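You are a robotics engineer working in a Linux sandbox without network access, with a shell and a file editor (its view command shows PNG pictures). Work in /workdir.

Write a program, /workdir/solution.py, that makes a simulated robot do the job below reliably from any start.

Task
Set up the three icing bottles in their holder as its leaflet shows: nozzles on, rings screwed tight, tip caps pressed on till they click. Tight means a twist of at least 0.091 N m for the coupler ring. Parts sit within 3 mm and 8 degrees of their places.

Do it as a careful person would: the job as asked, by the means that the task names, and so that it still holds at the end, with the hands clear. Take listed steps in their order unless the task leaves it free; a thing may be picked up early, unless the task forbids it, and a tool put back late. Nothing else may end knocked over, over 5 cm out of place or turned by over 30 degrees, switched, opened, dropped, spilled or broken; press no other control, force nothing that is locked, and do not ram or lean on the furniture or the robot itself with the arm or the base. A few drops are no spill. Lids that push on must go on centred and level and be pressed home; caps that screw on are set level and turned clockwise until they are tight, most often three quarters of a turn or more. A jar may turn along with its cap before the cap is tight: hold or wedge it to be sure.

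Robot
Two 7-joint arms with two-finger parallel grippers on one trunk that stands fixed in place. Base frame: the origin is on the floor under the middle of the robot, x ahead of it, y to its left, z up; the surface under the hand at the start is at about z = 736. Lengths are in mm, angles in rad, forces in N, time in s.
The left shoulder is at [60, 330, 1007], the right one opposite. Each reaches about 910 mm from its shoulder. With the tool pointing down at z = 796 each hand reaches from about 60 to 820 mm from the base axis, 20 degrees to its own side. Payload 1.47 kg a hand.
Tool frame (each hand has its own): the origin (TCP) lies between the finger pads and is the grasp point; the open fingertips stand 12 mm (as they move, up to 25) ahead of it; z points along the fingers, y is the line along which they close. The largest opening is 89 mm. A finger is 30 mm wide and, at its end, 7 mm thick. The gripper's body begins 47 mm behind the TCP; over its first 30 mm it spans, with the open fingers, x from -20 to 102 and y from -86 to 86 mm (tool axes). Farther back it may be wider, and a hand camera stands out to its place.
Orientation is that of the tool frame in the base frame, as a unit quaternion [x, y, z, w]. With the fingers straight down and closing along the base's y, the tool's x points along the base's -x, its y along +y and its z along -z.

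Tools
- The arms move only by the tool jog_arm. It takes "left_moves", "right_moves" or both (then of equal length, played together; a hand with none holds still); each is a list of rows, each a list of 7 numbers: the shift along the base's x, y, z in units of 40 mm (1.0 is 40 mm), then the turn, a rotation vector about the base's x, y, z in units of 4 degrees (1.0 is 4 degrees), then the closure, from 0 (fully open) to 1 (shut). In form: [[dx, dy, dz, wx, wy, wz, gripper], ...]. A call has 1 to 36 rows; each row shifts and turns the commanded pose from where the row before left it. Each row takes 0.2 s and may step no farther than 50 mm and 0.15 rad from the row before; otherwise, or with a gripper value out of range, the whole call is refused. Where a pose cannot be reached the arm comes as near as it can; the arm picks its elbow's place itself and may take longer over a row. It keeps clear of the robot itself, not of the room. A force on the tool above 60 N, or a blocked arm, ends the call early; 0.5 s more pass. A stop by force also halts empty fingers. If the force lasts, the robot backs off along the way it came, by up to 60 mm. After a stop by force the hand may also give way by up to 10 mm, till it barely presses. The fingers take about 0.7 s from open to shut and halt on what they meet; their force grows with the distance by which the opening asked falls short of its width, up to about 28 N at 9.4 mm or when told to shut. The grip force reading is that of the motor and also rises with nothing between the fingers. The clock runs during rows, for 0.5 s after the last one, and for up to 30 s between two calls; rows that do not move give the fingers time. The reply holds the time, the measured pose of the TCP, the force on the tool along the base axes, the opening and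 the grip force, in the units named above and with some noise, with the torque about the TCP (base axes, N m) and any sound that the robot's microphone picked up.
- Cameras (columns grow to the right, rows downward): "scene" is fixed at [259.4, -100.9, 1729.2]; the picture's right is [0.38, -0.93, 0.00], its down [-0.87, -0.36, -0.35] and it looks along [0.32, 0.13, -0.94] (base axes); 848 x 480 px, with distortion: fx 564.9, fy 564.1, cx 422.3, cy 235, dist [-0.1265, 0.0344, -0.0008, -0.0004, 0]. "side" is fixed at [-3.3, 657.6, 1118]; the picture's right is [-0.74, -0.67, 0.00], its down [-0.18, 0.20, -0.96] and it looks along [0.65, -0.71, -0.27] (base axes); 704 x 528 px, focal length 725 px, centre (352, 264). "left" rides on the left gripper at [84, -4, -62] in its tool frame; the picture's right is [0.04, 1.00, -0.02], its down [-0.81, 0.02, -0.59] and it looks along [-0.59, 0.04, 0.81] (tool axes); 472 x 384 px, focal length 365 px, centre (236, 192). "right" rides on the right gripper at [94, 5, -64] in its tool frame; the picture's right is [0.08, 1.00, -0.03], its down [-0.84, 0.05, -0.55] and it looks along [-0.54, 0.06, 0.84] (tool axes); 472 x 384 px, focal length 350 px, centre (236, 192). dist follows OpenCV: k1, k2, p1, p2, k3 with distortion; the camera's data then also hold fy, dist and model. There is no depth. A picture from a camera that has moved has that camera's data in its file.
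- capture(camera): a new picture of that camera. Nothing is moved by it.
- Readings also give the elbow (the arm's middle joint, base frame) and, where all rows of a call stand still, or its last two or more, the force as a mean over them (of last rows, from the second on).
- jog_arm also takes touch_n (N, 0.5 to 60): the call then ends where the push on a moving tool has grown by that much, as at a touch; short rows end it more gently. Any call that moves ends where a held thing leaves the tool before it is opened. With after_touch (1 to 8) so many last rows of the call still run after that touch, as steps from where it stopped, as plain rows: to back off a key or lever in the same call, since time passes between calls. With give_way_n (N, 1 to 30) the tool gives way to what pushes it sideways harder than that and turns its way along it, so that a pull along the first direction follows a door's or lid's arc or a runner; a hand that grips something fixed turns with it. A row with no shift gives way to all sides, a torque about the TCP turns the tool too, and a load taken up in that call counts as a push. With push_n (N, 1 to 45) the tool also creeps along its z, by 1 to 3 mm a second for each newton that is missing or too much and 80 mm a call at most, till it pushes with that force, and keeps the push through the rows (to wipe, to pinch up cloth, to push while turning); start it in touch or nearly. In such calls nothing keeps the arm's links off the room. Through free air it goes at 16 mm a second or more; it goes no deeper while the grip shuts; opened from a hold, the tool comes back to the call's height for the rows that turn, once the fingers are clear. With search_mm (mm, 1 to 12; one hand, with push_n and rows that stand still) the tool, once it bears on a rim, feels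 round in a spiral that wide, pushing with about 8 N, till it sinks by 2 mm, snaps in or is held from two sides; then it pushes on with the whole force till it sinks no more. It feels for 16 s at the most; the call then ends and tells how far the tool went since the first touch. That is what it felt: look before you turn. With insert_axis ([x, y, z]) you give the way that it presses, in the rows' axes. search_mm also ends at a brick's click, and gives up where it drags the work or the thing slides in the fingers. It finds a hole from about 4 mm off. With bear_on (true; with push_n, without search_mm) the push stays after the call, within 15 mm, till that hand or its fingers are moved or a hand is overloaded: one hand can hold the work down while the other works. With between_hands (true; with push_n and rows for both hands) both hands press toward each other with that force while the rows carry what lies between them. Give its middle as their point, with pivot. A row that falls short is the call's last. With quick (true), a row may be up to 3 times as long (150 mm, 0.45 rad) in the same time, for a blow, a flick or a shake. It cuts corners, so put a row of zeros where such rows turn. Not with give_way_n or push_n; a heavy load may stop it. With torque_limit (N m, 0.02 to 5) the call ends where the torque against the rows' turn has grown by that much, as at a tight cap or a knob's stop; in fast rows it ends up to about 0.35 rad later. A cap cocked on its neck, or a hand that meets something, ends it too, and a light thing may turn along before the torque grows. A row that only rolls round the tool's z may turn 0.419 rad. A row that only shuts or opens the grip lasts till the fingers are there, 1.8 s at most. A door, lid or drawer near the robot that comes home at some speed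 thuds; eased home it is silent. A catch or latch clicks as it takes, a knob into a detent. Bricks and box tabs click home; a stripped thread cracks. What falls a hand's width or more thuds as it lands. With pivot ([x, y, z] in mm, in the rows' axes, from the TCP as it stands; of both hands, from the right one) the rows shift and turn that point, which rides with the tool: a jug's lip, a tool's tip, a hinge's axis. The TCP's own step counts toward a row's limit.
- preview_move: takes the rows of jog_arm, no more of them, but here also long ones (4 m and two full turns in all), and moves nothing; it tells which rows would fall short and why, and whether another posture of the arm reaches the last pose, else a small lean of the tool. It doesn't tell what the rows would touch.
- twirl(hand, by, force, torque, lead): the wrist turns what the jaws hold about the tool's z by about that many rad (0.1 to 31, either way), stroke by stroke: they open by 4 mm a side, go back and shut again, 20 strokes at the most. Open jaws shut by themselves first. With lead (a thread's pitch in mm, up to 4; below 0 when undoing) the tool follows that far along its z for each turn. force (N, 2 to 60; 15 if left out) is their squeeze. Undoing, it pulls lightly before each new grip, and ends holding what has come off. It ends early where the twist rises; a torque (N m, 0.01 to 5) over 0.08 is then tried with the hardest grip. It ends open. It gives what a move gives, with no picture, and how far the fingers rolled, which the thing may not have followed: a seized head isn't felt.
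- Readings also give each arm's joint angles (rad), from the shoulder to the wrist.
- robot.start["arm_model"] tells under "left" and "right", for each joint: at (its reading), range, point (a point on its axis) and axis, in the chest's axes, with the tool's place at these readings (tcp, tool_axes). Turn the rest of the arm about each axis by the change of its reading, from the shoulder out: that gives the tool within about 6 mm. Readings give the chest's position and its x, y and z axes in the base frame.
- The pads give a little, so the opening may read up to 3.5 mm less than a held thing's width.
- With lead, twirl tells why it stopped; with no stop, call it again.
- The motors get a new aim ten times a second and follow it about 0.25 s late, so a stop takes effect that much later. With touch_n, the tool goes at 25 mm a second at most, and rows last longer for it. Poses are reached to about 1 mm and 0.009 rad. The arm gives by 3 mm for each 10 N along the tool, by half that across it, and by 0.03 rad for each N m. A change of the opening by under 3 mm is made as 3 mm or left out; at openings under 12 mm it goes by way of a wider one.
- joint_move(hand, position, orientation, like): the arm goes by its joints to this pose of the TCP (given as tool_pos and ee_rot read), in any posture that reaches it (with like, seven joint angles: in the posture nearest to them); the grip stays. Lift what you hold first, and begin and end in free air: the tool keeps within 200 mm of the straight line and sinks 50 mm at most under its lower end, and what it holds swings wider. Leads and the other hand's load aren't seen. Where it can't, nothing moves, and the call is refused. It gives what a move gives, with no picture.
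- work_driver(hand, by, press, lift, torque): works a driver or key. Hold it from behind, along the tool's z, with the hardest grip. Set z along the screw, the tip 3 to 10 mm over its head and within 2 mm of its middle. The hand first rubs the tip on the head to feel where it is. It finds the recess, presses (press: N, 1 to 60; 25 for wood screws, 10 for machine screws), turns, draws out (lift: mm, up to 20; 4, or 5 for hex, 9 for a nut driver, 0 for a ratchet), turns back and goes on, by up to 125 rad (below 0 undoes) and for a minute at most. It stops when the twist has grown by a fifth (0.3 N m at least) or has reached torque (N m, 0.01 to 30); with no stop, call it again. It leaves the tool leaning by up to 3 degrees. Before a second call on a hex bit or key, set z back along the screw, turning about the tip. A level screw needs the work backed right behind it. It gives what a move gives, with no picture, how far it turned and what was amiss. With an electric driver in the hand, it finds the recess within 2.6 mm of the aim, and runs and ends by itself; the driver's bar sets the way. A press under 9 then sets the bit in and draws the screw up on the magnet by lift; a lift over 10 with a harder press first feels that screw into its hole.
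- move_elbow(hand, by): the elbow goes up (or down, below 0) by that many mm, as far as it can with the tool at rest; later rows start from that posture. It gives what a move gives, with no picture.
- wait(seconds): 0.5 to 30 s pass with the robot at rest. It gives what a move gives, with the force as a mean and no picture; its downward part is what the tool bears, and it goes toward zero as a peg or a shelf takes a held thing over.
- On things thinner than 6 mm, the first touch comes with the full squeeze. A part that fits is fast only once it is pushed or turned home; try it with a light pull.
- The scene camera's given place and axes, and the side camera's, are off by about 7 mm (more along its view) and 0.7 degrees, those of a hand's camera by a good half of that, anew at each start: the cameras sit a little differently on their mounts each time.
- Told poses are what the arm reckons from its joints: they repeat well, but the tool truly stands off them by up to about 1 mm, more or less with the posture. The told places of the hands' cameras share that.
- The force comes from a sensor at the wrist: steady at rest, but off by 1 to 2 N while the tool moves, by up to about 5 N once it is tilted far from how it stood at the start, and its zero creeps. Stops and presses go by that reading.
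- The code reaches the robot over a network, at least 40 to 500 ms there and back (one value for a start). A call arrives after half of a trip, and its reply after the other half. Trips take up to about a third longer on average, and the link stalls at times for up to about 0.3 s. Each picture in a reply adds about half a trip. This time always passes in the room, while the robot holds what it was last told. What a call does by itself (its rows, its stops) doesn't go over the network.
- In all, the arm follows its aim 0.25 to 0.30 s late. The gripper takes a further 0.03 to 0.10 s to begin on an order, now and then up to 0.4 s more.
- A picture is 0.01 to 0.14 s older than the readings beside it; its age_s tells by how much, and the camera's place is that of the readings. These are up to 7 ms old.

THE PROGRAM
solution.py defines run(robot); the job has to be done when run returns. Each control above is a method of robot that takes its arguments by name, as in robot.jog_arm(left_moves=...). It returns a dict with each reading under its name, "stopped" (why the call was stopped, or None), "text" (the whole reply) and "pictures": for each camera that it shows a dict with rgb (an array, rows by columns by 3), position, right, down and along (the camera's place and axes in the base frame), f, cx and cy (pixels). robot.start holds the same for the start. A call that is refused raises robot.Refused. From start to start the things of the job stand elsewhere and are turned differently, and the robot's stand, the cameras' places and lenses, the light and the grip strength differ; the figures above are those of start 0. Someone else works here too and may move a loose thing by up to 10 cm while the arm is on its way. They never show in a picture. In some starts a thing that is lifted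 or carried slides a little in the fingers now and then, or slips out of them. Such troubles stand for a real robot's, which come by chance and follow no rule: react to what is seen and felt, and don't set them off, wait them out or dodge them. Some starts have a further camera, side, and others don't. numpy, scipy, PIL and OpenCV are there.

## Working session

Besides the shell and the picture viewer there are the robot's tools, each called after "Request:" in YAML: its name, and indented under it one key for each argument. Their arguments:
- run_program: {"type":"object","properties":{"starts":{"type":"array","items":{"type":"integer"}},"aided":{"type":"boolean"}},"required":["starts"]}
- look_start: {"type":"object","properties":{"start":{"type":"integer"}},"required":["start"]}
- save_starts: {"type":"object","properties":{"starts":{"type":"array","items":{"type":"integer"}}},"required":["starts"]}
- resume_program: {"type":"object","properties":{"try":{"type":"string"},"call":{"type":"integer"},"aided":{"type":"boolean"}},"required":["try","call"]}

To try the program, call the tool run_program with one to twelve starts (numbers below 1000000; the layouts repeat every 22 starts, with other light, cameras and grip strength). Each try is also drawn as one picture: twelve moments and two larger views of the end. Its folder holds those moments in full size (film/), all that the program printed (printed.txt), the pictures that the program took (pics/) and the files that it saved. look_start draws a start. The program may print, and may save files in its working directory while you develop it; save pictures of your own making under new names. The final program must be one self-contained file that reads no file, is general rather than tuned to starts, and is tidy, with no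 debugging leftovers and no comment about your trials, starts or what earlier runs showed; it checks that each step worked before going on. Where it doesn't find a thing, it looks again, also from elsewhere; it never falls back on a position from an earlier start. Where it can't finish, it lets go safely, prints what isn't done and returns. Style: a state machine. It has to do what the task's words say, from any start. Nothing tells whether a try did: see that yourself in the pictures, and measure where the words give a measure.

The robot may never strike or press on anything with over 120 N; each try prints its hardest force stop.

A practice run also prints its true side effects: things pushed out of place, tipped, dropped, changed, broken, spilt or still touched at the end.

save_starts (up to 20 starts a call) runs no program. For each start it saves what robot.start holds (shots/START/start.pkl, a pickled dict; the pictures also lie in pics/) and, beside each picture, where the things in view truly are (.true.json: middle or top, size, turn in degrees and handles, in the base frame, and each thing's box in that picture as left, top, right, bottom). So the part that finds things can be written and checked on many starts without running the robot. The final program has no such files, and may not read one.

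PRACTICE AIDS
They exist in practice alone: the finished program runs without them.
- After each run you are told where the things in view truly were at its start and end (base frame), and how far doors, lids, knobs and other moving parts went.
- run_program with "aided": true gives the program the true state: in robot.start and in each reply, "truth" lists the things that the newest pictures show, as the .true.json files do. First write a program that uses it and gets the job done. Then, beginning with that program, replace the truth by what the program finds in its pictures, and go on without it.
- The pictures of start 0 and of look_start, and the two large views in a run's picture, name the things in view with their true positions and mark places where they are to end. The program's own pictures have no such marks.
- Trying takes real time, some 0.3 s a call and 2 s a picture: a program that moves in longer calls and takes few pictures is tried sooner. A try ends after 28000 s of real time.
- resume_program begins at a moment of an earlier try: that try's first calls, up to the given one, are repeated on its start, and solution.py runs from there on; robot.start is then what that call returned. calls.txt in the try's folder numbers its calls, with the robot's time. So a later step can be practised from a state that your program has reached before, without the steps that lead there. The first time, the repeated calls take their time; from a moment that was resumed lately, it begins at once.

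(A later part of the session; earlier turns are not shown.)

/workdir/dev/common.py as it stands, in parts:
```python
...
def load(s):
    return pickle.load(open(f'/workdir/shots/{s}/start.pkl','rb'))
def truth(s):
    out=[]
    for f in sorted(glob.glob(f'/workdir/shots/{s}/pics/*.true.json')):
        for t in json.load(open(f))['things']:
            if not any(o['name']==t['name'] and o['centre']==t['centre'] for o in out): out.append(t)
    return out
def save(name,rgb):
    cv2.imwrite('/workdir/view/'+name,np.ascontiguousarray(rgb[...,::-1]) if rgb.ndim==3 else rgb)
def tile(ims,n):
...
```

```bash
cd /workdir && cat dev/common.py dev/xlib.py dev/vis0.py dev/shape2.py
```

```text
import pickle, json, glob, numpy as np, cv2
def load(s):
    return pickle.load(open(f'/workdir/shots/{s}/start.pkl','rb'))
def truth(s):
    out=[]
    for f in sorted(glob.glob(f'/workdir/shots/{s}/pics/*.true.json')):
        for t in json.load(open(f))['things']:
            if not any(o['name']==t['name'] and o['centre']==t['centre'] for o in out): out.append(t)
    return out
def save(name,rgb):
    cv2.imwrite('/workdir/view/'+name,np.ascontiguousarray(rgb[...,::-1]) if rgb.ndim==3 else rgb)
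def tile(ims,n):
    h=max(i.shape[0] for i in ims); w=max(i.shape[1] for i in ims)
    rows=(len(ims)+n-1)//n
    o=np.zeros((rows*h,n*w,3),np.uint8)
    for k,i in enumerate(ims):
        if i.ndim==2: i=np.dstack([i]*3)
        o[k//n*h:k//n*h+i.shape[0],k%n*w:k%n*w+i.shape[1]]=i
    return o
import numpy as np, cv2, pickle, time
from scipy.spatial.transform import Rotation as Rot
np.set_printoptions(precision=2, suppress=True, linewidth=200)
UP=np.array([0,0,1.])
def frame(az,tilt):
    az,tilt=np.radians([az,tilt]); u=np.array([np.cos(az),np.sin(az),0])
    x=np.cos(tilt)*u+np.sin(tilt)*UP; z=np.sin(tilt)*u-np.cos(tilt)*UP
    return np.column_stack([x,np.cross(z,x),z])
class X:
    def __init__(s,robot):
        s.r=robot; s.last=robot.start; s.grip={h:0. if robot.start[h+'_grasp_force']<5 else 1. for h in('left','right')}; s.truth={}; s.note(robot.start); s.n=0; s.shots=[]
    def note(s,rep):
        if "left_tool_pos" in rep: s.last=rep
        for t in rep.get('truth',[]) if isinstance(rep.get('truth',[]),list) else rep['truth']['things']:
            s.truth.setdefault(t['name'],[]); s.truth[t['name']]=[o for o in s.truth[t['name']] if t['name']=='coupler ring' and np.linalg.norm(np.subtract(o['centre'],t['centre']))>5]+[t]
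        return rep
    def pos(s,h): return np.array(s.last[h+'_tool_pos'])
    def rot(s,h): return Rot.from_quat(s.last[h+'_ee_rot']).as_matrix()
    def show(s,h,tag=''):
        l=s.last
        extra=[x for x in l['text'].split('\n') if not x.startswith(('left_','right_','chest','time_s'))]
        print(f"{tag:10s} t={l['time_s']:.1f} p={s.pos(h)} F={l[h+'_contact_force']} M={l[h+'_moment']} open={l[h+'_opening']} g={l[h+'_grasp_force']} q={np.array(l[h+'_joint angles'])} stop={l['stopped']} {extra} pics={list(l.get('pictures',{}))}")
    def rows(s,h,p,R=None,step=40,turn=0.14,g=None):
        dp=np.array(p,float)-s.pos(h); dr=np.zeros(3) if R is None else Rot.from_matrix(R@s.rot(h).T).as_rotvec()
        n=max(1,int(np.ceil(max(np.linalg.norm(dp)/step,np.linalg.norm(dr)/turn))))
        if g is not None: s.grip[h]=g
        return [[*map(float,dp/n/40),*map(float,np.degrees(dr)/n/4),s.grip[h]]]*n
    def jog(s,h,rows,**k):
        for i in range(0,len(rows),36):
            s.note(s.r.jog_arm(**{h+'_moves':rows[i:i+36]},**k))
        return s.last
    def go(s,h,p,R=None,step=40,g=None,still=0,**k):
        rows=s.rows(h,p,R,step,g=g)
        return s.jog(h,rows+[[0,0,0,0,0,0,s.grip[h]]]*still,**k)
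    def setgrip(s,h,g):
        s.grip[h]=g; return s.jog(h,[[0,0,0,0,0,0,g]])
    def opening(s,h,w): return s.setgrip(h,float(np.clip(1-w/89,0,1)))
    def jm(s,h,p,R,like=None):
        k={} if like is None else {'like':list(map(float,like))}
        return s.note(s.r.joint_move(hand=h,position=list(map(float,p)),orientation=list(map(float,Rot.from_matrix(R).as_quat())),**k))
    def cap(s,c):
        rep=s.note(s.r.capture(camera=c)); s.shots.append((c,rep,{k:v for k,v in s.last.items() if k!="pictures"})); return rep['pictures'][c]
    def dump(s): pickle.dump(s.shots,open('shots.pkl','wb'))
    def mount(s,h):
        st=s.r.start; p=st['pictures'][h] if h in st.get('pictures',{}) else None
        if p is None: p=s.cap(h); st=s.last
        R=Rot.from_quat(st[h+'_ee_rot']).as_matrix()
        return R.T@(p['position']-st[h+'_tool_pos']),R.T@p['along']
    def viewpose(s,h,target,R,dist):
        c,a=s.mount(h); return np.array(target)-R@(c+a*dist)
import numpy as np, cv2
from scipy.spatial import ConvexHull
from scipy.spatial.transform import Rotation as Rot
from scipy.optimize import least_squares
np.set_printoptions(precision=2, suppress=True, linewidth=200)
class View:
    def __init__(s,p):
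        s.rgb=p['rgb']; s.R0=Rot.from_matrix(np.column_stack([p['right'],p['down'],p['along']])).as_matrix(); s.p0=np.array(p['position'],float); s.f=p['f']; s.c=np.array([p['cx'],p['cy']])-0.5
        s.img=cv2.GaussianBlur(s.rgb.astype(np.float32),(0,0),0.6); s.set(np.zeros(6))
    def set(s,m):
        s.R=s.R0@Rot.from_rotvec(m[3:]/100).as_matrix(); s.p=s.p0+s.R0@m[:3]
    def project(s,P):
        q=(P-s.p)@s.R; return q[...,:2]/q[...,2:]*s.f+s.c
    def hit(s,uv,n,p0):
        d=np.append((np.array(uv,float)-s.c)/s.f,1)@s.R.T; return s.p+d*((p0-s.p)@n)/(d@n)
    def sample(s,uv):
        return cv2.remap(s.img,uv[...,0].astype(np.float32),uv[...,1].astype(np.float32),cv2.INTER_CUBIC,borderMode=cv2.BORDER_REPLICATE)
def lathe(prof,n=48):
    a=np.arange(n)*2*np.pi/n
    return np.vstack([np.column_stack([r*np.cos(a),r*np.sin(a),np.full(n,z)]) for r,z in prof])
def box(lo,hi): return np.array([[x,y,z] for x in(lo[0],hi[0]) for y in(lo[1],hi[1]) for z in(lo[2],hi[2])],float)
def rbox(w,h,r):
    d=np.array([[np.cos(e)*np.cos(a),np.cos(e)*np.sin(a),np.sin(e)] for e in np.radians([0,22,45,68,90]) for a in np.radians([0,22,45,68,90])])
    return np.vstack([(d*r+[w-r,w-r,h/2-r])*[i,j,k]+[0,0,h/2] for i in(-1,1) for j in(-1,1) for k in(-1,1)])
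def blocked(eq,P,C):
    a=P@eq[:,:3].T+eq[:,3]+0.15; b=(C-P)@eq[:,:3].T
    t=-a/np.where(abs(b)<1e-9,1e-9,b)
    return np.maximum(np.where(b<0,t,0).max(1),0)<np.minimum(np.where(b>=0,t,1).min(1),1)
def fit(build,x0,views,prior=None,reaches=(8,5,3,2,2,1.5),occl=None,mount=None):
    """build(x,view)-> list of (vertices, kind) in world; kind 'hull' or 'loop'; x[:6] mount"""
    x=np.array(x0,float)
    for reach in reaches:
        obs=[]
        for v in views:
            v.set(x[:6]); ps=build(x,v); eqs={i:ConvexHull(V).equations for i,(V,k) in enumerate(ps) if k!='loop'}
            o=[]
            for i,(V,k) in enumerate(ps):
                if k=='occ' or ((V-v.p)@v.R[:,2]).min()<20: continue
                uv=v.project(V); idx=cv2.convexHull(uv.astype(np.float32),returnPoints=False)[:,0] if k=='hull' else np.arange(len(V))
                nx=np.roll(idx,-1); d=uv[nx]-uv[idx]; L=np.linalg.norm(d,axis=1)+1e-9; cs=np.r_[0,np.cumsum(L)]
                ss=np.arange(1,cs[-1],2.); j=np.searchsorted(cs,ss)-1; t=((ss-cs[j])/L[j])[:,None]
                a,b=idx[j],nx[j]; P=V[a]*(1-t)+V[b]*t; n=(d/L[:,None])[j][:,::-1]*[1,-1]; u=v.project(P)
                ok=(u>3).all(1)&(u<[468,380]).all(1)
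                for i2,eq in eqs.items():
                    if i2!=i and ok.any(): ok[ok]&=~blocked(eq,P[ok],v.p)
                if not ok.any(): continue
                a,b,t,n,u=a[ok],b[ok],t[ok],n[ok],u[ok]
                off=np.arange(-reach-.75,reach+.76,.25); c=v.sample(u[:,None]+n[:,None]*off[:,None])
                g=np.linalg.norm(c[:,4:]-c[:,:-4],axis=2); off=off[2:-2]
                pk=(g[:,1:-1]>g[:,:-2])&(g[:,1:-1]>=g[:,2:]); sc=np.sqrt(g[:,1:-1])*pk*np.exp(-.5*(off[1:-1]/reach)**2); m=sc.argmax(1); gg=(g[:,1:-1]*pk)[np.arange(len(m)),m]; ok=gg>7
                o.append((i,a[ok],b[ok],t[ok],n[ok],(u+n*off[1:-1][m][:,None])[ok]))
            obs.append(o)
        def res(x):
            r=[]
            for v,o in zip(views,obs):
                v.set(x[:6]); ps=build(x,v)
                for i,a,b,t,n,u in o: r.append(((v.project(ps[i][0][a]*(1-t)+ps[i][0][b]*t)-u)*n).sum(1))
            r=np.concatenate(r); c=reach/4; r=np.sign(r)*c*np.sqrt(np.log1p((r/c)**2))
            return np.r_[r,(x-x0)/prior]
        so=least_squares(res,x,max_nfev=6); x=so.x
    print('rms',np.sqrt(np.mean(so.fun**2)),len(so.fun))
    ims=[]
    for v,o in zip(views,obs):
        v.set(x[:6]); ps=build(x,v); im=cv2.resize(v.rgb,None,fx=3,fy=3,interpolation=cv2.INTER_CUBIC)
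        for i,a,b,t,n,u in o:
            for q in v.project(ps[i][0][a]*(1-t)+ps[i][0][b]*t): cv2.circle(im,tuple(np.round(q*3+1).astype(int)),1,(255,255,0),-1)
        ims.append(im)
    return x,ims
from vis0 import *; from common import *
S=pickle.load(open('../runs/004_start0/shots.pkl','rb'))
V=[]
for c,r,l in S[:18]:
    v=View(r['pictures'][c]); v.tp=np.array(l[c+'_tool_pos']); v.tR=Rot.from_quat(l[c+'_ee_rot']).as_matrix(); v.w=l[c+'_opening']; V.append(v)
pos=np.array([[531,194,744.3,135],[712,188,744.3,-172],[565,377,736,-110]],float)
names=dict(w=21.4,h=71,r=4,d0=18,z0=71,d1=16,z1=77,d2=11,z2=83,nr=11.5,nz0=85,nz=95.5,sr=6.5,st=5.7,H=104.2)
K=list(names); x0=np.r_[np.zeros(6),pos.ravel(),list(names.values())]; prior=np.r_[[10]*3,[2]*3,[.3]*12,[3]*len(K)]
def build(x,v):
    P=x[6:18].reshape(-1,4); d=type('o',(),dict(zip(K,x[18:]))); o=[]
    for p in P:
        R=Rot.from_euler('z',p[3],degrees=True).as_matrix()
        for Q in [rbox(d.w,d.h,d.r),lathe([(d.d0,d.z0),(d.d1,d.z1),(d.d2,d.z2)]),lathe([(d.nr,d.nz0),(d.nr,d.nz)]),lathe([(d.sr,d.nz),(d.st,d.H)])]: o.append((Q@R.T+p[:3],'hull'))
    R=Rot.from_euler('z',-142.4,degrees=True).as_matrix(); w=lambda Q:Q@R.T+np.r_[547.1,-21.4,770.85]
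    for k in(-1,0,1): o.append((w(lathe([(9.17,0)])+[k*83.7,-29.4,0]),'loop'))
    for sg in(-1,1): o.append((box([-19,sg*(v.w/2-3),-50],[19,sg*(v.w/2+15),27 if v.w<80 else 15])@v.tR.T+v.tp,'occ'))
    return o
p1=prior.copy(); p1[6:]=.01
x,_=fit(build,x0,V[9:14],p1,(14,9,6)); x0[:6]=x[:6]; print(x[:6])
x,ims=fit(build,x0,V[9:14],prior,(5,3,2,1.5))
print(x[:6],(x[6:18]-x0[6:18])); print({k:round(float(a),2) for k,a in zip(K,x[18:])})
A=cv2.resize(ims[3][::-1,::-1][400:930,570:880],None,fx=1.7,fy=1.7)
def fb(x,v):
    hw,tip,t1,step,t2,back,pad,Lk,y0=x[6:]
    tip=tip-Lk+np.sqrt(Lk**2-(v.w/2-y0)**2); o=[]
    for sg in(-1,1):
        o.append((box([-hw,sg*(v.w/2+pad),tip-back],[hw,sg*(v.w/2+t1),tip])@v.tR.T+v.tp,'hull'))
        o.append((box([-hw,sg*(v.w/2+pad+1),tip-back],[hw,sg*(v.w/2+t2),tip-step])@v.tR.T+v.tp,'hull'))
    return o
f0=[15,25,7,18,11,38,0,55,8]
xf,ims=fit(fb,np.r_[x[:6],f0],[V[9]]+V[13:18],np.r_[[.1]*3,[.02]*3,[3]*7,.1,5],(14,9,5,3,2,1.5)); print(xf)
B=ims[3][::-1,::-1][:600,200:1200]
xr,ims=fit(fb,np.r_[-0.6,0.79,2.39,-0.62,0.22,-0.53,xf[6:]],[V[0],V[6],V[7]],np.r_[[1]*3,[.01]*3,[.01]*9],(14,9,5,3,2,1.5)); print(xr)
o=np.zeros((A.shape[0],A.shape[1]+1000,3),np.uint8); o[:,:A.shape[1]]=A; o[:600,A.shape[1]:]=B; o[600:,A.shape[1]:]=ims[2][::-1,::-1][40:40+A.shape[0]-600,:1000]
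save('a.png',o)
save('b.png',cv2.resize(S[-1][1]['pictures']['side']['rgb'][:300,120:520],None,fx=2.5,fy=2.5,interpolation=cv2.INTER_CUBIC))
```

View /workdir/start0/pics/000_scene.png

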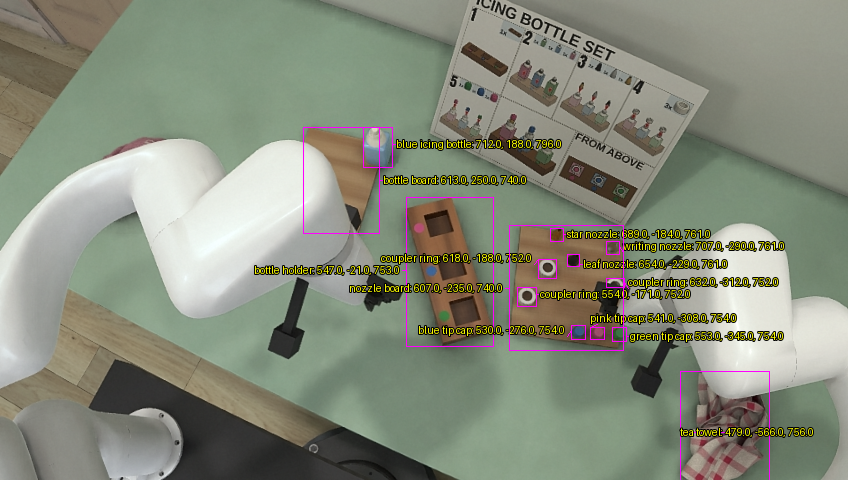

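```bash
cd /workdir/dev && cat e5.py && python3 -c "
from common import *
S=pickle.load(open('../runs/008_start11/shots.pkl','rb'))
print([c for c,_,_ in S])
ims=[r['pictures'][c]['rgb'] for c,r,l in S[2:]]
save('a.png',tile(ims,4))
ims=[]
for s in (2,8,11,15,18,21):
    S=pickle.load(open(f'../runs/008_start{s}/shots.pkl','rb'))
    ims.append(S[1][1]['pictures']['scene']['rgb'])
save('b.png',tile(ims,2))
print(S[1][1]['truth'])
print({k:v for k,v in S[1][1]['pictures']['scene'].items() if k!='rgb'})
print({k:v for k,v in S[3][1]['pictures']['left'].items() if k!='rgb'})
"
```

```text
def run(robot):
    x=X(robot); t0=time.time(); x.shots.append(('start',robot.start,None))
    sg={'left':1,'right':-1}
    def park(h): x.jm(h,[300,400*sg[h],1000],frame(0,0),like=[0,-.6,0,2.6,0,1.1,0])
    for h in sg: park(h)
    x.truth={}
    x.cap('scene'); T=dict(x.truth)
    table=T['bottle holder'][0]['foot_top_z'][0]
    def view(h,tgt,d,out,roll,spin):
        c,a=x.mount(h); own=np.degrees(np.arctan2(-a[0],a[2]))
        v=np.array(tgt[:2])-[60,330*sg[h]]; az=np.degrees(np.arctan2(v[1],v[0])); u=np.append(v/np.linalg.norm(v),0)
        for extra in range(0,40,5):
            R=Rot.from_rotvec(u*np.radians(roll)).as_matrix()@frame(az,own+out+extra)@Rot.from_rotvec(a*np.radians(spin)).as_matrix()
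            p=x.viewpose(h,tgt,R,d); w=p-247*R[:,2]-[60,330*sg[h],1007]; al=w@R[:,2]
            if np.hypot(al,np.sqrt(w@w-al*al)-76)<620: break
        x.go(h,p,R,still=2); x.show(h,'view'); print('   err',x.pos(h)-p); x.cap(h)
    for h,names in [('left',['bottle']),('right',['nozzle','ring','cap'])]:
        H=np.array(T['bottle holder'][0]['centre'])+[0,0,17]
        for out,roll,spin in [(5,-25,-45),(25,0,0),(5,25,45)]: view(h,H,270,out,roll,spin)
        P=np.array([o['centre'] for n,l in T.items() for o in l if n.split()[-1] in names]); c=(P.min(0)+P.max(0))/2; c[2]=table+(50 if h=='left' else 15)
        for out,roll,spin in [(8,24,0),(8,-24,0)]: view(h,c,330,out,roll,spin)
        if h=='right':
            odd=[o['centre'] for n,l in T.items() for o in l if n.split()[-1] in names and o['tilt']>5]
            c=np.array(odd[0]) if odd else P[np.argmax(np.linalg.norm(P-c,axis=1))]*.7+c*.3
            for out,roll,spin in [(12,-25,0),(12,25,0)]: view(h,c,270,out,roll,spin)
        else:
            x.go(h,[300,400,1000],frame(0,0))
    x.dump(); open('log.txt','w').write(str(time.time()-t0)); print('\n'*3000)
['start', 'scene', 'left', 'left', 'left', 'left', 'left', 'right', 'right', 'right', 'right', 'right', 'right', 'right']
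[{'name': 'bottle holder', 'centre': [599.0, -18.0, 754.0], 'size': [262.0, 90.0, 36.0], 'yaw': -116.0, 'tilt': 0, 'foot_top_z': [737.0, 772.0]}, {'name': 'pink icing bottle', 'centre': [673.0, 188.0, 797.0], 'size': [44.0, 44.0, 107.0], 'yaw': -78.0, 'tilt': 0, 'foot_top_z': [744.0, 851.0]}, {'name': 'star nozzle', 'centre': [831.0, -214.0, 762.0], 'size': [23.0, 23.0, 34.0], 'yaw': -70.0, 'tilt': 0, 'foot_top_z': [745.0, 778.0]}, {'name': 'blue icing bottle', 'centre': [614.0, 369.0, 759.0], 'size': [44.0, 44.0, 107.0], 'yaw': -82.0, 'tilt': 90, 'foot_top_z': [737.0, 781.0]}, {'name': 'writing nozzle', 'centre': [736.0, -383.0, 762.0], 'size': [23.0, 23.0, 34.0], 'yaw': -93.0, 'tilt': 0, 'foot_top_z': [745.0, 778.0]}, {'name': 'green icing bottle', 'centre': [548.0, 349.0, 790.0], 'size': [44.0, 44.0, 107.0], 'yaw': -95.0, 'tilt': 0, 'foot_top_z': [737.0, 843.0]}, {'name': 'leaf nozzle', 'centre': [826.0, -270.0, 762.0], 'size': [23.0, 23.0, 34.0], 'yaw': -174.0, 'tilt': 0, 'foot_top_z': [745.0, 778.0]}, {'name': 'coupler ring', 'centre': [735.0, -227.0, 753.0], 'size': [32.0, 32.0, 16.0], 'yaw': 112.0, 'tilt': 0, 'foot_top_z': [745.0, 761.0]}, {'name': 'pink tip cap', 'centre': [685.0, -263.0, 754.0], 'size': [21.0, 21.0, 19.0], 'yaw': -84.0, 'tilt': 0, 'foot_top_z': [745.0, 764.0]}, {'name': 'coupler ring', 'centre': [639.0, -362.0, 753.0], 'size': [32.0, 32.0, 16.0], 'yaw': -75.0, 'tilt': 0, 'foot_top_z': [745.0, 761.0]}, {'name': 'blue tip cap', 'centre': [656.0, -206.0, 754.0], 'size': [21.0, 21.0, 19.0], 'yaw': -100.0, 'tilt': 0, 'foot_top_z': [745.0, 764.0]}, {'name': 'coupler ring', 'centre': [767.0, -318.0, 753.0], 'size': [32.0, 32.0, 16.0], 'yaw': -99.0, 'tilt': 0, 'foot_top_z': [745.0, 761.0]}, {'name': 'green tip cap', 'centre': [722.0, -337.0, 754.0], 'size':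 [21.0, 21.0, 19.0], 'yaw': -114.0, 'tilt': 0, 'foot_top_z': [745.0, 764.0]}, {'name': 'pink t-shirt', 'centre': [464.0, 547.0, 768.0], 'corners': [[361.0, 569.0, 738.0], [547.0, 457.0, 740.0], [571.0, 510.0, 740.0], [402.0, 658.0, 745.0]], 'top_z': 848.0, 'own_corners': [[542.0, 562.0, 738.0], [472.0, 544.0, 738.0], [403.0, 638.0, 738.0], [528.0, 478.0, 738.0]], 'lies_open': 0.2, 'neck': [378.0, 559.0, 742.0]}]
{'position': array([ 389.8,    5.5, 1804.7]), 'right': array([-0.0906, -0.9959,  0.    ]), 'down': array([-0.9661,  0.0879, -0.2429]), 'along': array([ 0.2419, -0.022 , -0.97  ]), 'f': 593.6, 'cx': 403.9, 'cy': 240.6, 'fy': 592.2, 'dist': array([-0.0929,  0.0387, -0.001 ,  0.0002,  0.    ]), 'model': 'radial', 'age_s': 0.036}
{'position': array([ 511. ,   56.9, 1015.1]), 'right': array([-0.5935, -0.8043,  0.0285]), 'down': array([-0.7359,  0.528 , -0.424 ]), 'along': array([ 0.326 , -0.2726, -0.9052]), 'f': 301.8, 'cx': 236.0, 'cy': 192.0, 'age_s': 0.041}
```

View /workdir/view/a.png

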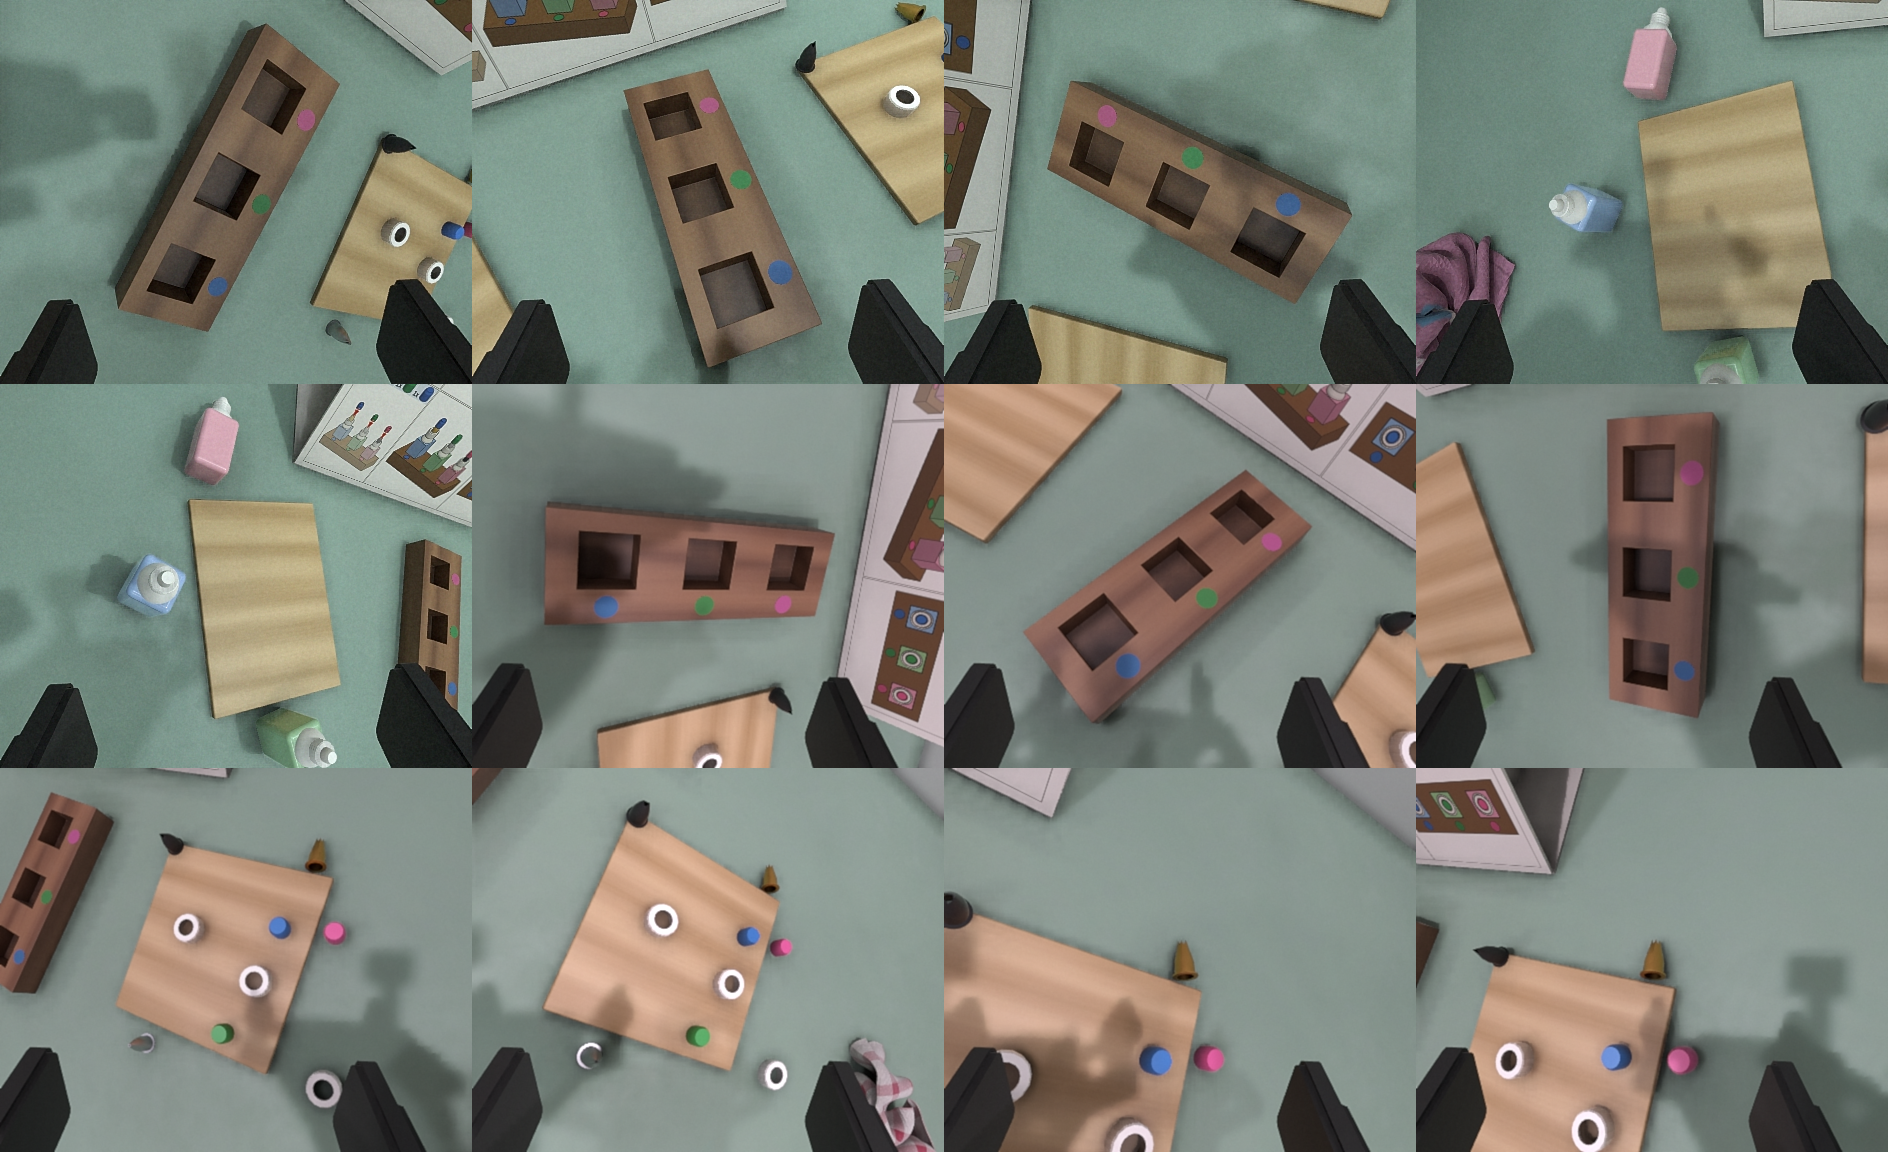

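View /workdir/view/b.png

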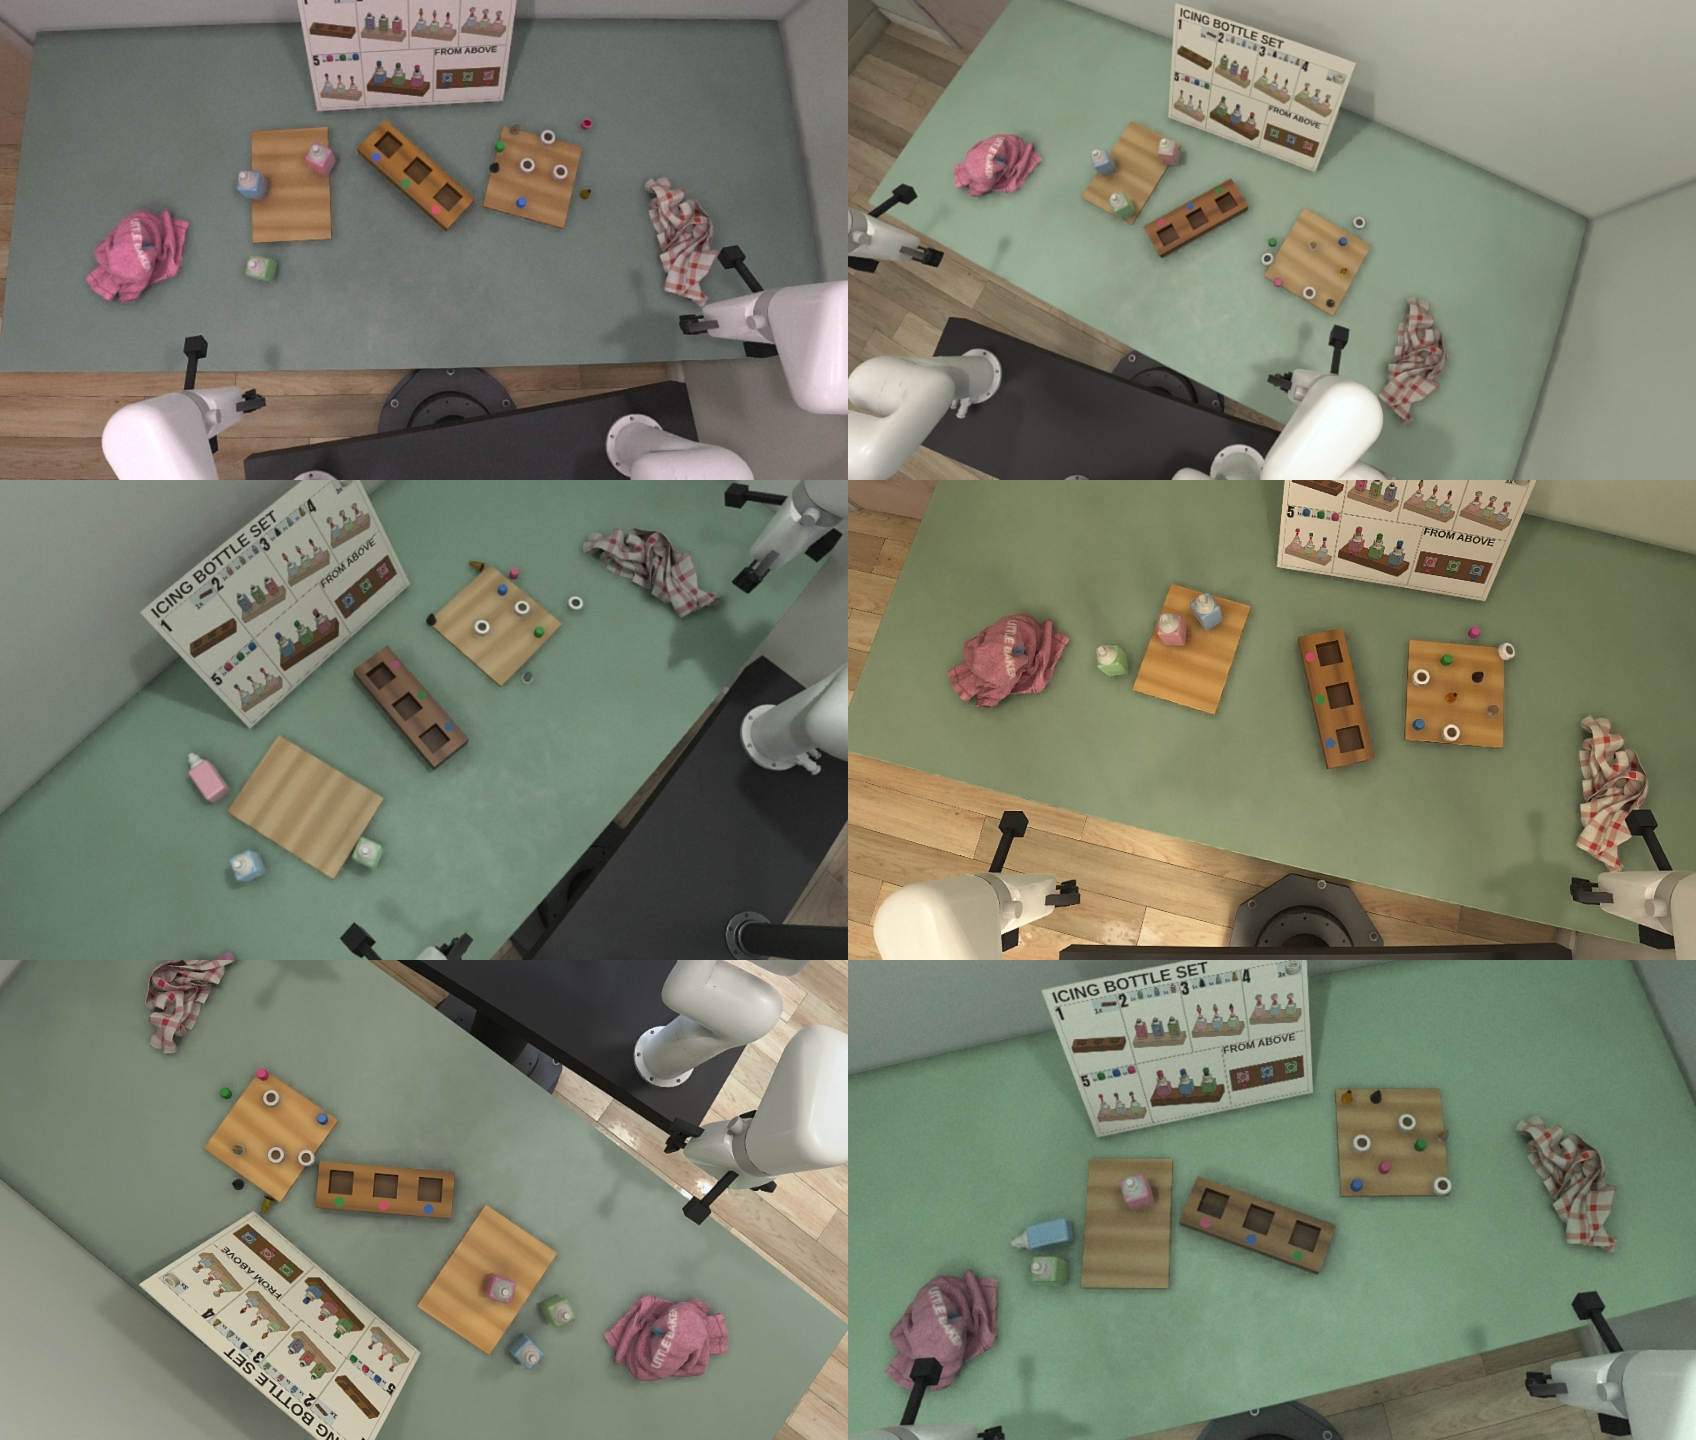

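```bash
cd /workdir/dev && cat leaf0.py && head -30 ../runs/008_start11/calls.txt | cut -c1-150 && python3 -c "
from common import *
for s in (2,4,8,11,18,21,26):
    S=pickle.load(open(f'../runs/008_start{s}/shots.pkl','rb'))
    names={}
    for c,r,l in S:
        for t in r['truth']:
            if t.get('tilt',0)>5 or 'board' in t['name'] or 'leaflet' in t['name']: names[t['name']]=t
    print(s)
    for t in names.values(): print('  ',{k:v for k,v in t.items()})
print([ (t['name'],t.get('top_z')) for s in range(22) for t in truth(s) if 'top_z' in t])
"
```

```text
from common import *
# template from start 1's scene picture (corners by eye)
im=load(1)['pictures']['scene']['rgb']
src=np.float32([[963-848,192],[1147-848,24],[1225-848,148],[1084-848,299]])
W,H=840,600
Hm=cv2.getPerspectiveTransform(src,np.float32([[0,0],[W,0],[W,H],[0,H]]))
T=cv2.warpPerspective(im,Hm,(W,H),flags=cv2.INTER_CUBIC)
sift=cv2.SIFT_create(contrastThreshold=0.02)
Tg=cv2.cvtColor(T,cv2.COLOR_RGB2GRAY)
kt,dt=sift.detectAndCompute(Tg,None)
ims=[]
for s in range(40):
    best=None
    for cam in ['scene','side']:
        im=cv2.resize(load(s)['pictures'][cam]['rgb'],None,fx=2,fy=2,interpolation=cv2.INTER_CUBIC)
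        k,d=sift.detectAndCompute(cv2.cvtColor(im,cv2.COLOR_RGB2GRAY),None)
        m=[a for a,b in cv2.BFMatcher().knnMatch(dt,d,2) if a.distance<0.8*b.distance]
        if len(m)<8: continue
        Hh,inl=cv2.findHomography(np.float32([k[a.trainIdx].pt for a in m]),np.float32([kt[a.queryIdx].pt for a in m]),cv2.RANSAC,4)
        if Hh is None: continue
        R=cv2.warpPerspective(im,Hh,(W,H),flags=cv2.INTER_CUBIC)
        sc=inl.sum()*(R[120:300,420:620].min(2)>0).mean()**8
        if best is None or sc>best[0]: best=(sc,R)
    R=best[1]
    c=np.hstack([R[135:300,425:620],R[385:550,20:210]]).copy(); cv2.putText(c,str(s),(3,20),0,.7,(255,0,0),2)
    ims.append(c)
save('a.png',tile(ims[:28],4))
1 3.4 s joint_move
2 6.8 s joint_move
3 6.9 s capture
4 10.0 s jog_arm
5 10.1 s capture
6 12.8 s jog_arm
7 12.9 s capture
8 16.1 s jog_arm
9 16.2 s capture
10 19.3 s jog_arm
11 19.4 s capture
12 21.7 s jog_arm
13 21.8 s capture
14 23.9 s jog_arm
15 27.7 s jog_arm
16 27.8 s capture
17 30.5 s jog_arm
18 30.6 s capture
19 33.3 s jog_arm
20 33.4 s capture
21 36.1 s jog_arm
22 36.2 s capture
23 38.5 s jog_arm
24 38.6 s capture
25 40.5 s jog_arm
26 40.6 s capture
27 44.6 s jog_arm
28 44.7 s capture
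2
   {'name': 'pink tip cap', 'centre': [752.0, -378.0, 742.0], 'size': [21.0, 21.0, 19.0], 'yaw': -111.0, 'tilt': 180, 'foot_top_z': [732.0, 751.0]}
   {'name': 'nozzle board', 'centre': [653.0, -235.0, 736.0], 'size': [183.0, 193.0, 8.0], 'yaw': -115.0, 'tilt': 0, 'foot_top_z': [732.0, 740.0]}
   {'name': 'bottle board', 'centre': [722.0, 293.0, 736.0], 'size': [172.0, 255.0, 9.0], 'yaw': -96.0, 'tilt': 0, 'foot_top_z': [732.0, 741.0]}
   {'name': 'bottle leaflet', 'centre': [956.0, -6.0, 865.0], 'size': [420.0, 193.0, 265.0], 'yaw': -96.0, 'tilt': 0, 'foot_top_z': [732.0, 998.0]}
4
   {'name': 'green tip cap', 'centre': [504.0, -221.0, 745.0], 'size': [20.0, 20.0, 18.0], 'yaw': -69.0, 'tilt': 180, 'foot_top_z': [736.0, 754.0]}
   {'name': 'nozzle board', 'centre': [642.0, -301.0, 740.0], 'size': [203.0, 214.0, 8.0], 'yaw': -101.0, 'tilt': 0, 'foot_top_z': [736.0, 743.0]}
   {'name': 'bottle board', 'centre': [718.0, 246.0, 740.0], 'size': [171.0, 232.0, 8.0], 'yaw': -88.0, 'tilt': 0, 'foot_top_z': [736.0, 744.0]}
   {'name': 'bottle leaflet', 'centre': [924.0, -93.0, 869.0], 'size': [420.0, 193.0, 265.0], 'yaw': -92.0, 'tilt': 0, 'foot_top_z': [736.0, 1001.0]}
8
   {'name': 'coupler ring', 'centre': [540.0, -249.0, 744.0], 'size': [30.0, 30.0, 15.0], 'yaw': -176.0, 'tilt': 21, 'foot_top_z': [730.0, 758.0]}
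   {'name': 'nozzle board', 'centre': [576.0, -366.0, 736.0], 'size': [191.0, 201.0, 8.0], 'yaw': -103.0, 'tilt': 0, 'foot_top_z': [732.0, 740.0]}
   {'name': 'bottle board', 'centre': [659.0, 158.0, 736.0], 'size': [158.0, 246.0, 8.0], 'yaw': -100.0, 'tilt': 0, 'foot_top_z': [732.0, 740.0]}
   {'name': 'bottle leaflet', 'centre': [910.0, -96.0, 865.0], 'size': [420.0, 193.0, 265.0], 'yaw': -95.0, 'tilt': 0, 'foot_top_z': [732.0, 997.0]}
11
   {'name': 'star nozzle', 'centre': [709.0, -238.0, 740.0], 'size': [20.0, 20.0, 30.0], 'yaw': 87.0, 'tilt': 102, 'foot_top_z': [723.0, 757.0]}
   {'name': 'pink icing bottle', 'centre': [792.0, 415.0, 753.0], 'size': [39.0, 39.0, 96.0], 'yaw': -100.0, 'tilt': 90, 'foot_top_z': [733.0, 773.0]}
   {'name': 'bottle board', 'centre': [623.0, 333.0, 738.0], 'size': [165.0, 227.0, 8.0], 'yaw': -79.0, 'tilt': 0, 'foot_top_z': [734.0, 742.0]}
   {'name': 'nozzle board', 'centre': [597.0, -164.0, 737.0], 'size': [181.0, 191.0, 8.0], 'yaw': -93.0, 'tilt': 0, 'foot_top_z': [733.0, 741.0]}
   {'name': 'bottle leaflet', 'centre': [884.0, 86.0, 866.0], 'size': [420.0, 193.0, 265.0], 'yaw': -93.0, 'tilt': 0, 'foot_top_z': [733.0, 999.0]}
18
   {'name': 'star nozzle', 'centre': [739.0, -165.0, 747.0], 'size': [22.0, 22.0, 33.0], 'yaw': 58.0, 'tilt': 102, 'foot_top_z': [730.0, 763.0]}
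   {'name': 'nozzle board', 'centre': [618.0, -236.0, 743.0], 'size': [186.0, 195.0, 8.0], 'yaw': -92.0, 'tilt': 0, 'foot_top_z': [740.0, 747.0]}
   {'name': 'bottle board', 'centre': [625.0, 267.0, 744.0], 'size': [168.0, 236.0, 9.0], 'yaw': -91.0, 'tilt': 0, 'foot_top_z': [740.0, 748.0]}
   {'name': 'bottle leaflet', 'centre': [881.0, 17.0, 872.0], 'size': [420.0, 193.0, 265.0], 'yaw': -97.0, 'tilt': 0, 'foot_top_z': [740.0, 1005.0]}
21
   {'name': 'blue icing bottle', 'centre': [614.0, 369.0, 759.0], 'size': [44.0, 44.0, 107.0], 'yaw': -82.0, 'tilt': 90, 'foot_top_z': [737.0, 781.0]}
   {'name': 'bottle board', 'centre': [631.0, 215.0, 740.0], 'size': [157.0, 241.0, 7.0], 'yaw': -96.0, 'tilt': 0, 'foot_top_z': [737.0, 744.0]}
   {'name': 'nozzle board', 'centre': [739.0, -287.0, 741.0], 'size': [204.0, 215.0, 8.0], 'yaw': -95.0, 'tilt': 0, 'foot_top_z': [737.0, 745.0]}
   {'name': 'bottle leaflet', 'centre': [921.0, 69.0, 869.0], 'size': [420.0, 193.0, 265.0], 'yaw': -83.0, 'tilt': 0, 'foot_top_z': [737.0, 1002.0]}
26
   {'name': 'green tip cap', 'centre': [488.0, -223.0, 746.0], 'size': [20.0, 20.0, 18.0], 'yaw': -82.0, 'tilt': 90, 'foot_top_z': [733.0, 758.0]}
   {'name': 'nozzle board', 'centre': [642.0, -301.0, 740.0], 'size': [203.0, 214.0, 8.0], 'yaw': -101.0, 'tilt': 0, 'foot_top_z': [736.0, 743.0]}
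   {'name': 'bottle board', 'centre': [718.0, 246.0, 740.0], 'size': [171.0, 232.0, 8.0], 'yaw': -88.0, 'tilt': 0, 'foot_top_z': [736.0, 744.0]}
   {'name': 'bottle leaflet', 'centre': [924.0, -93.0, 869.0], 'size': [420.0, 193.0, 265.0], 'yaw': -92.0, 'tilt': 0, 'foot_top_z': [736.0, 1001.0]}
[('tea towel', 800.0), ('tea towel', 809.0), ('tea towel', 796.0), ('tea towel', 801.0), ('tea towel', 794.0), ('tea towel', 810.0), ('tea towel', 803.0), ('tea towel', 805.0), ('tea towel', 813.0), ('tea towel', 794.0), ('tea towel', 804.0), ('tea towel', 804.0), ('tea towel', 808.0)]
```

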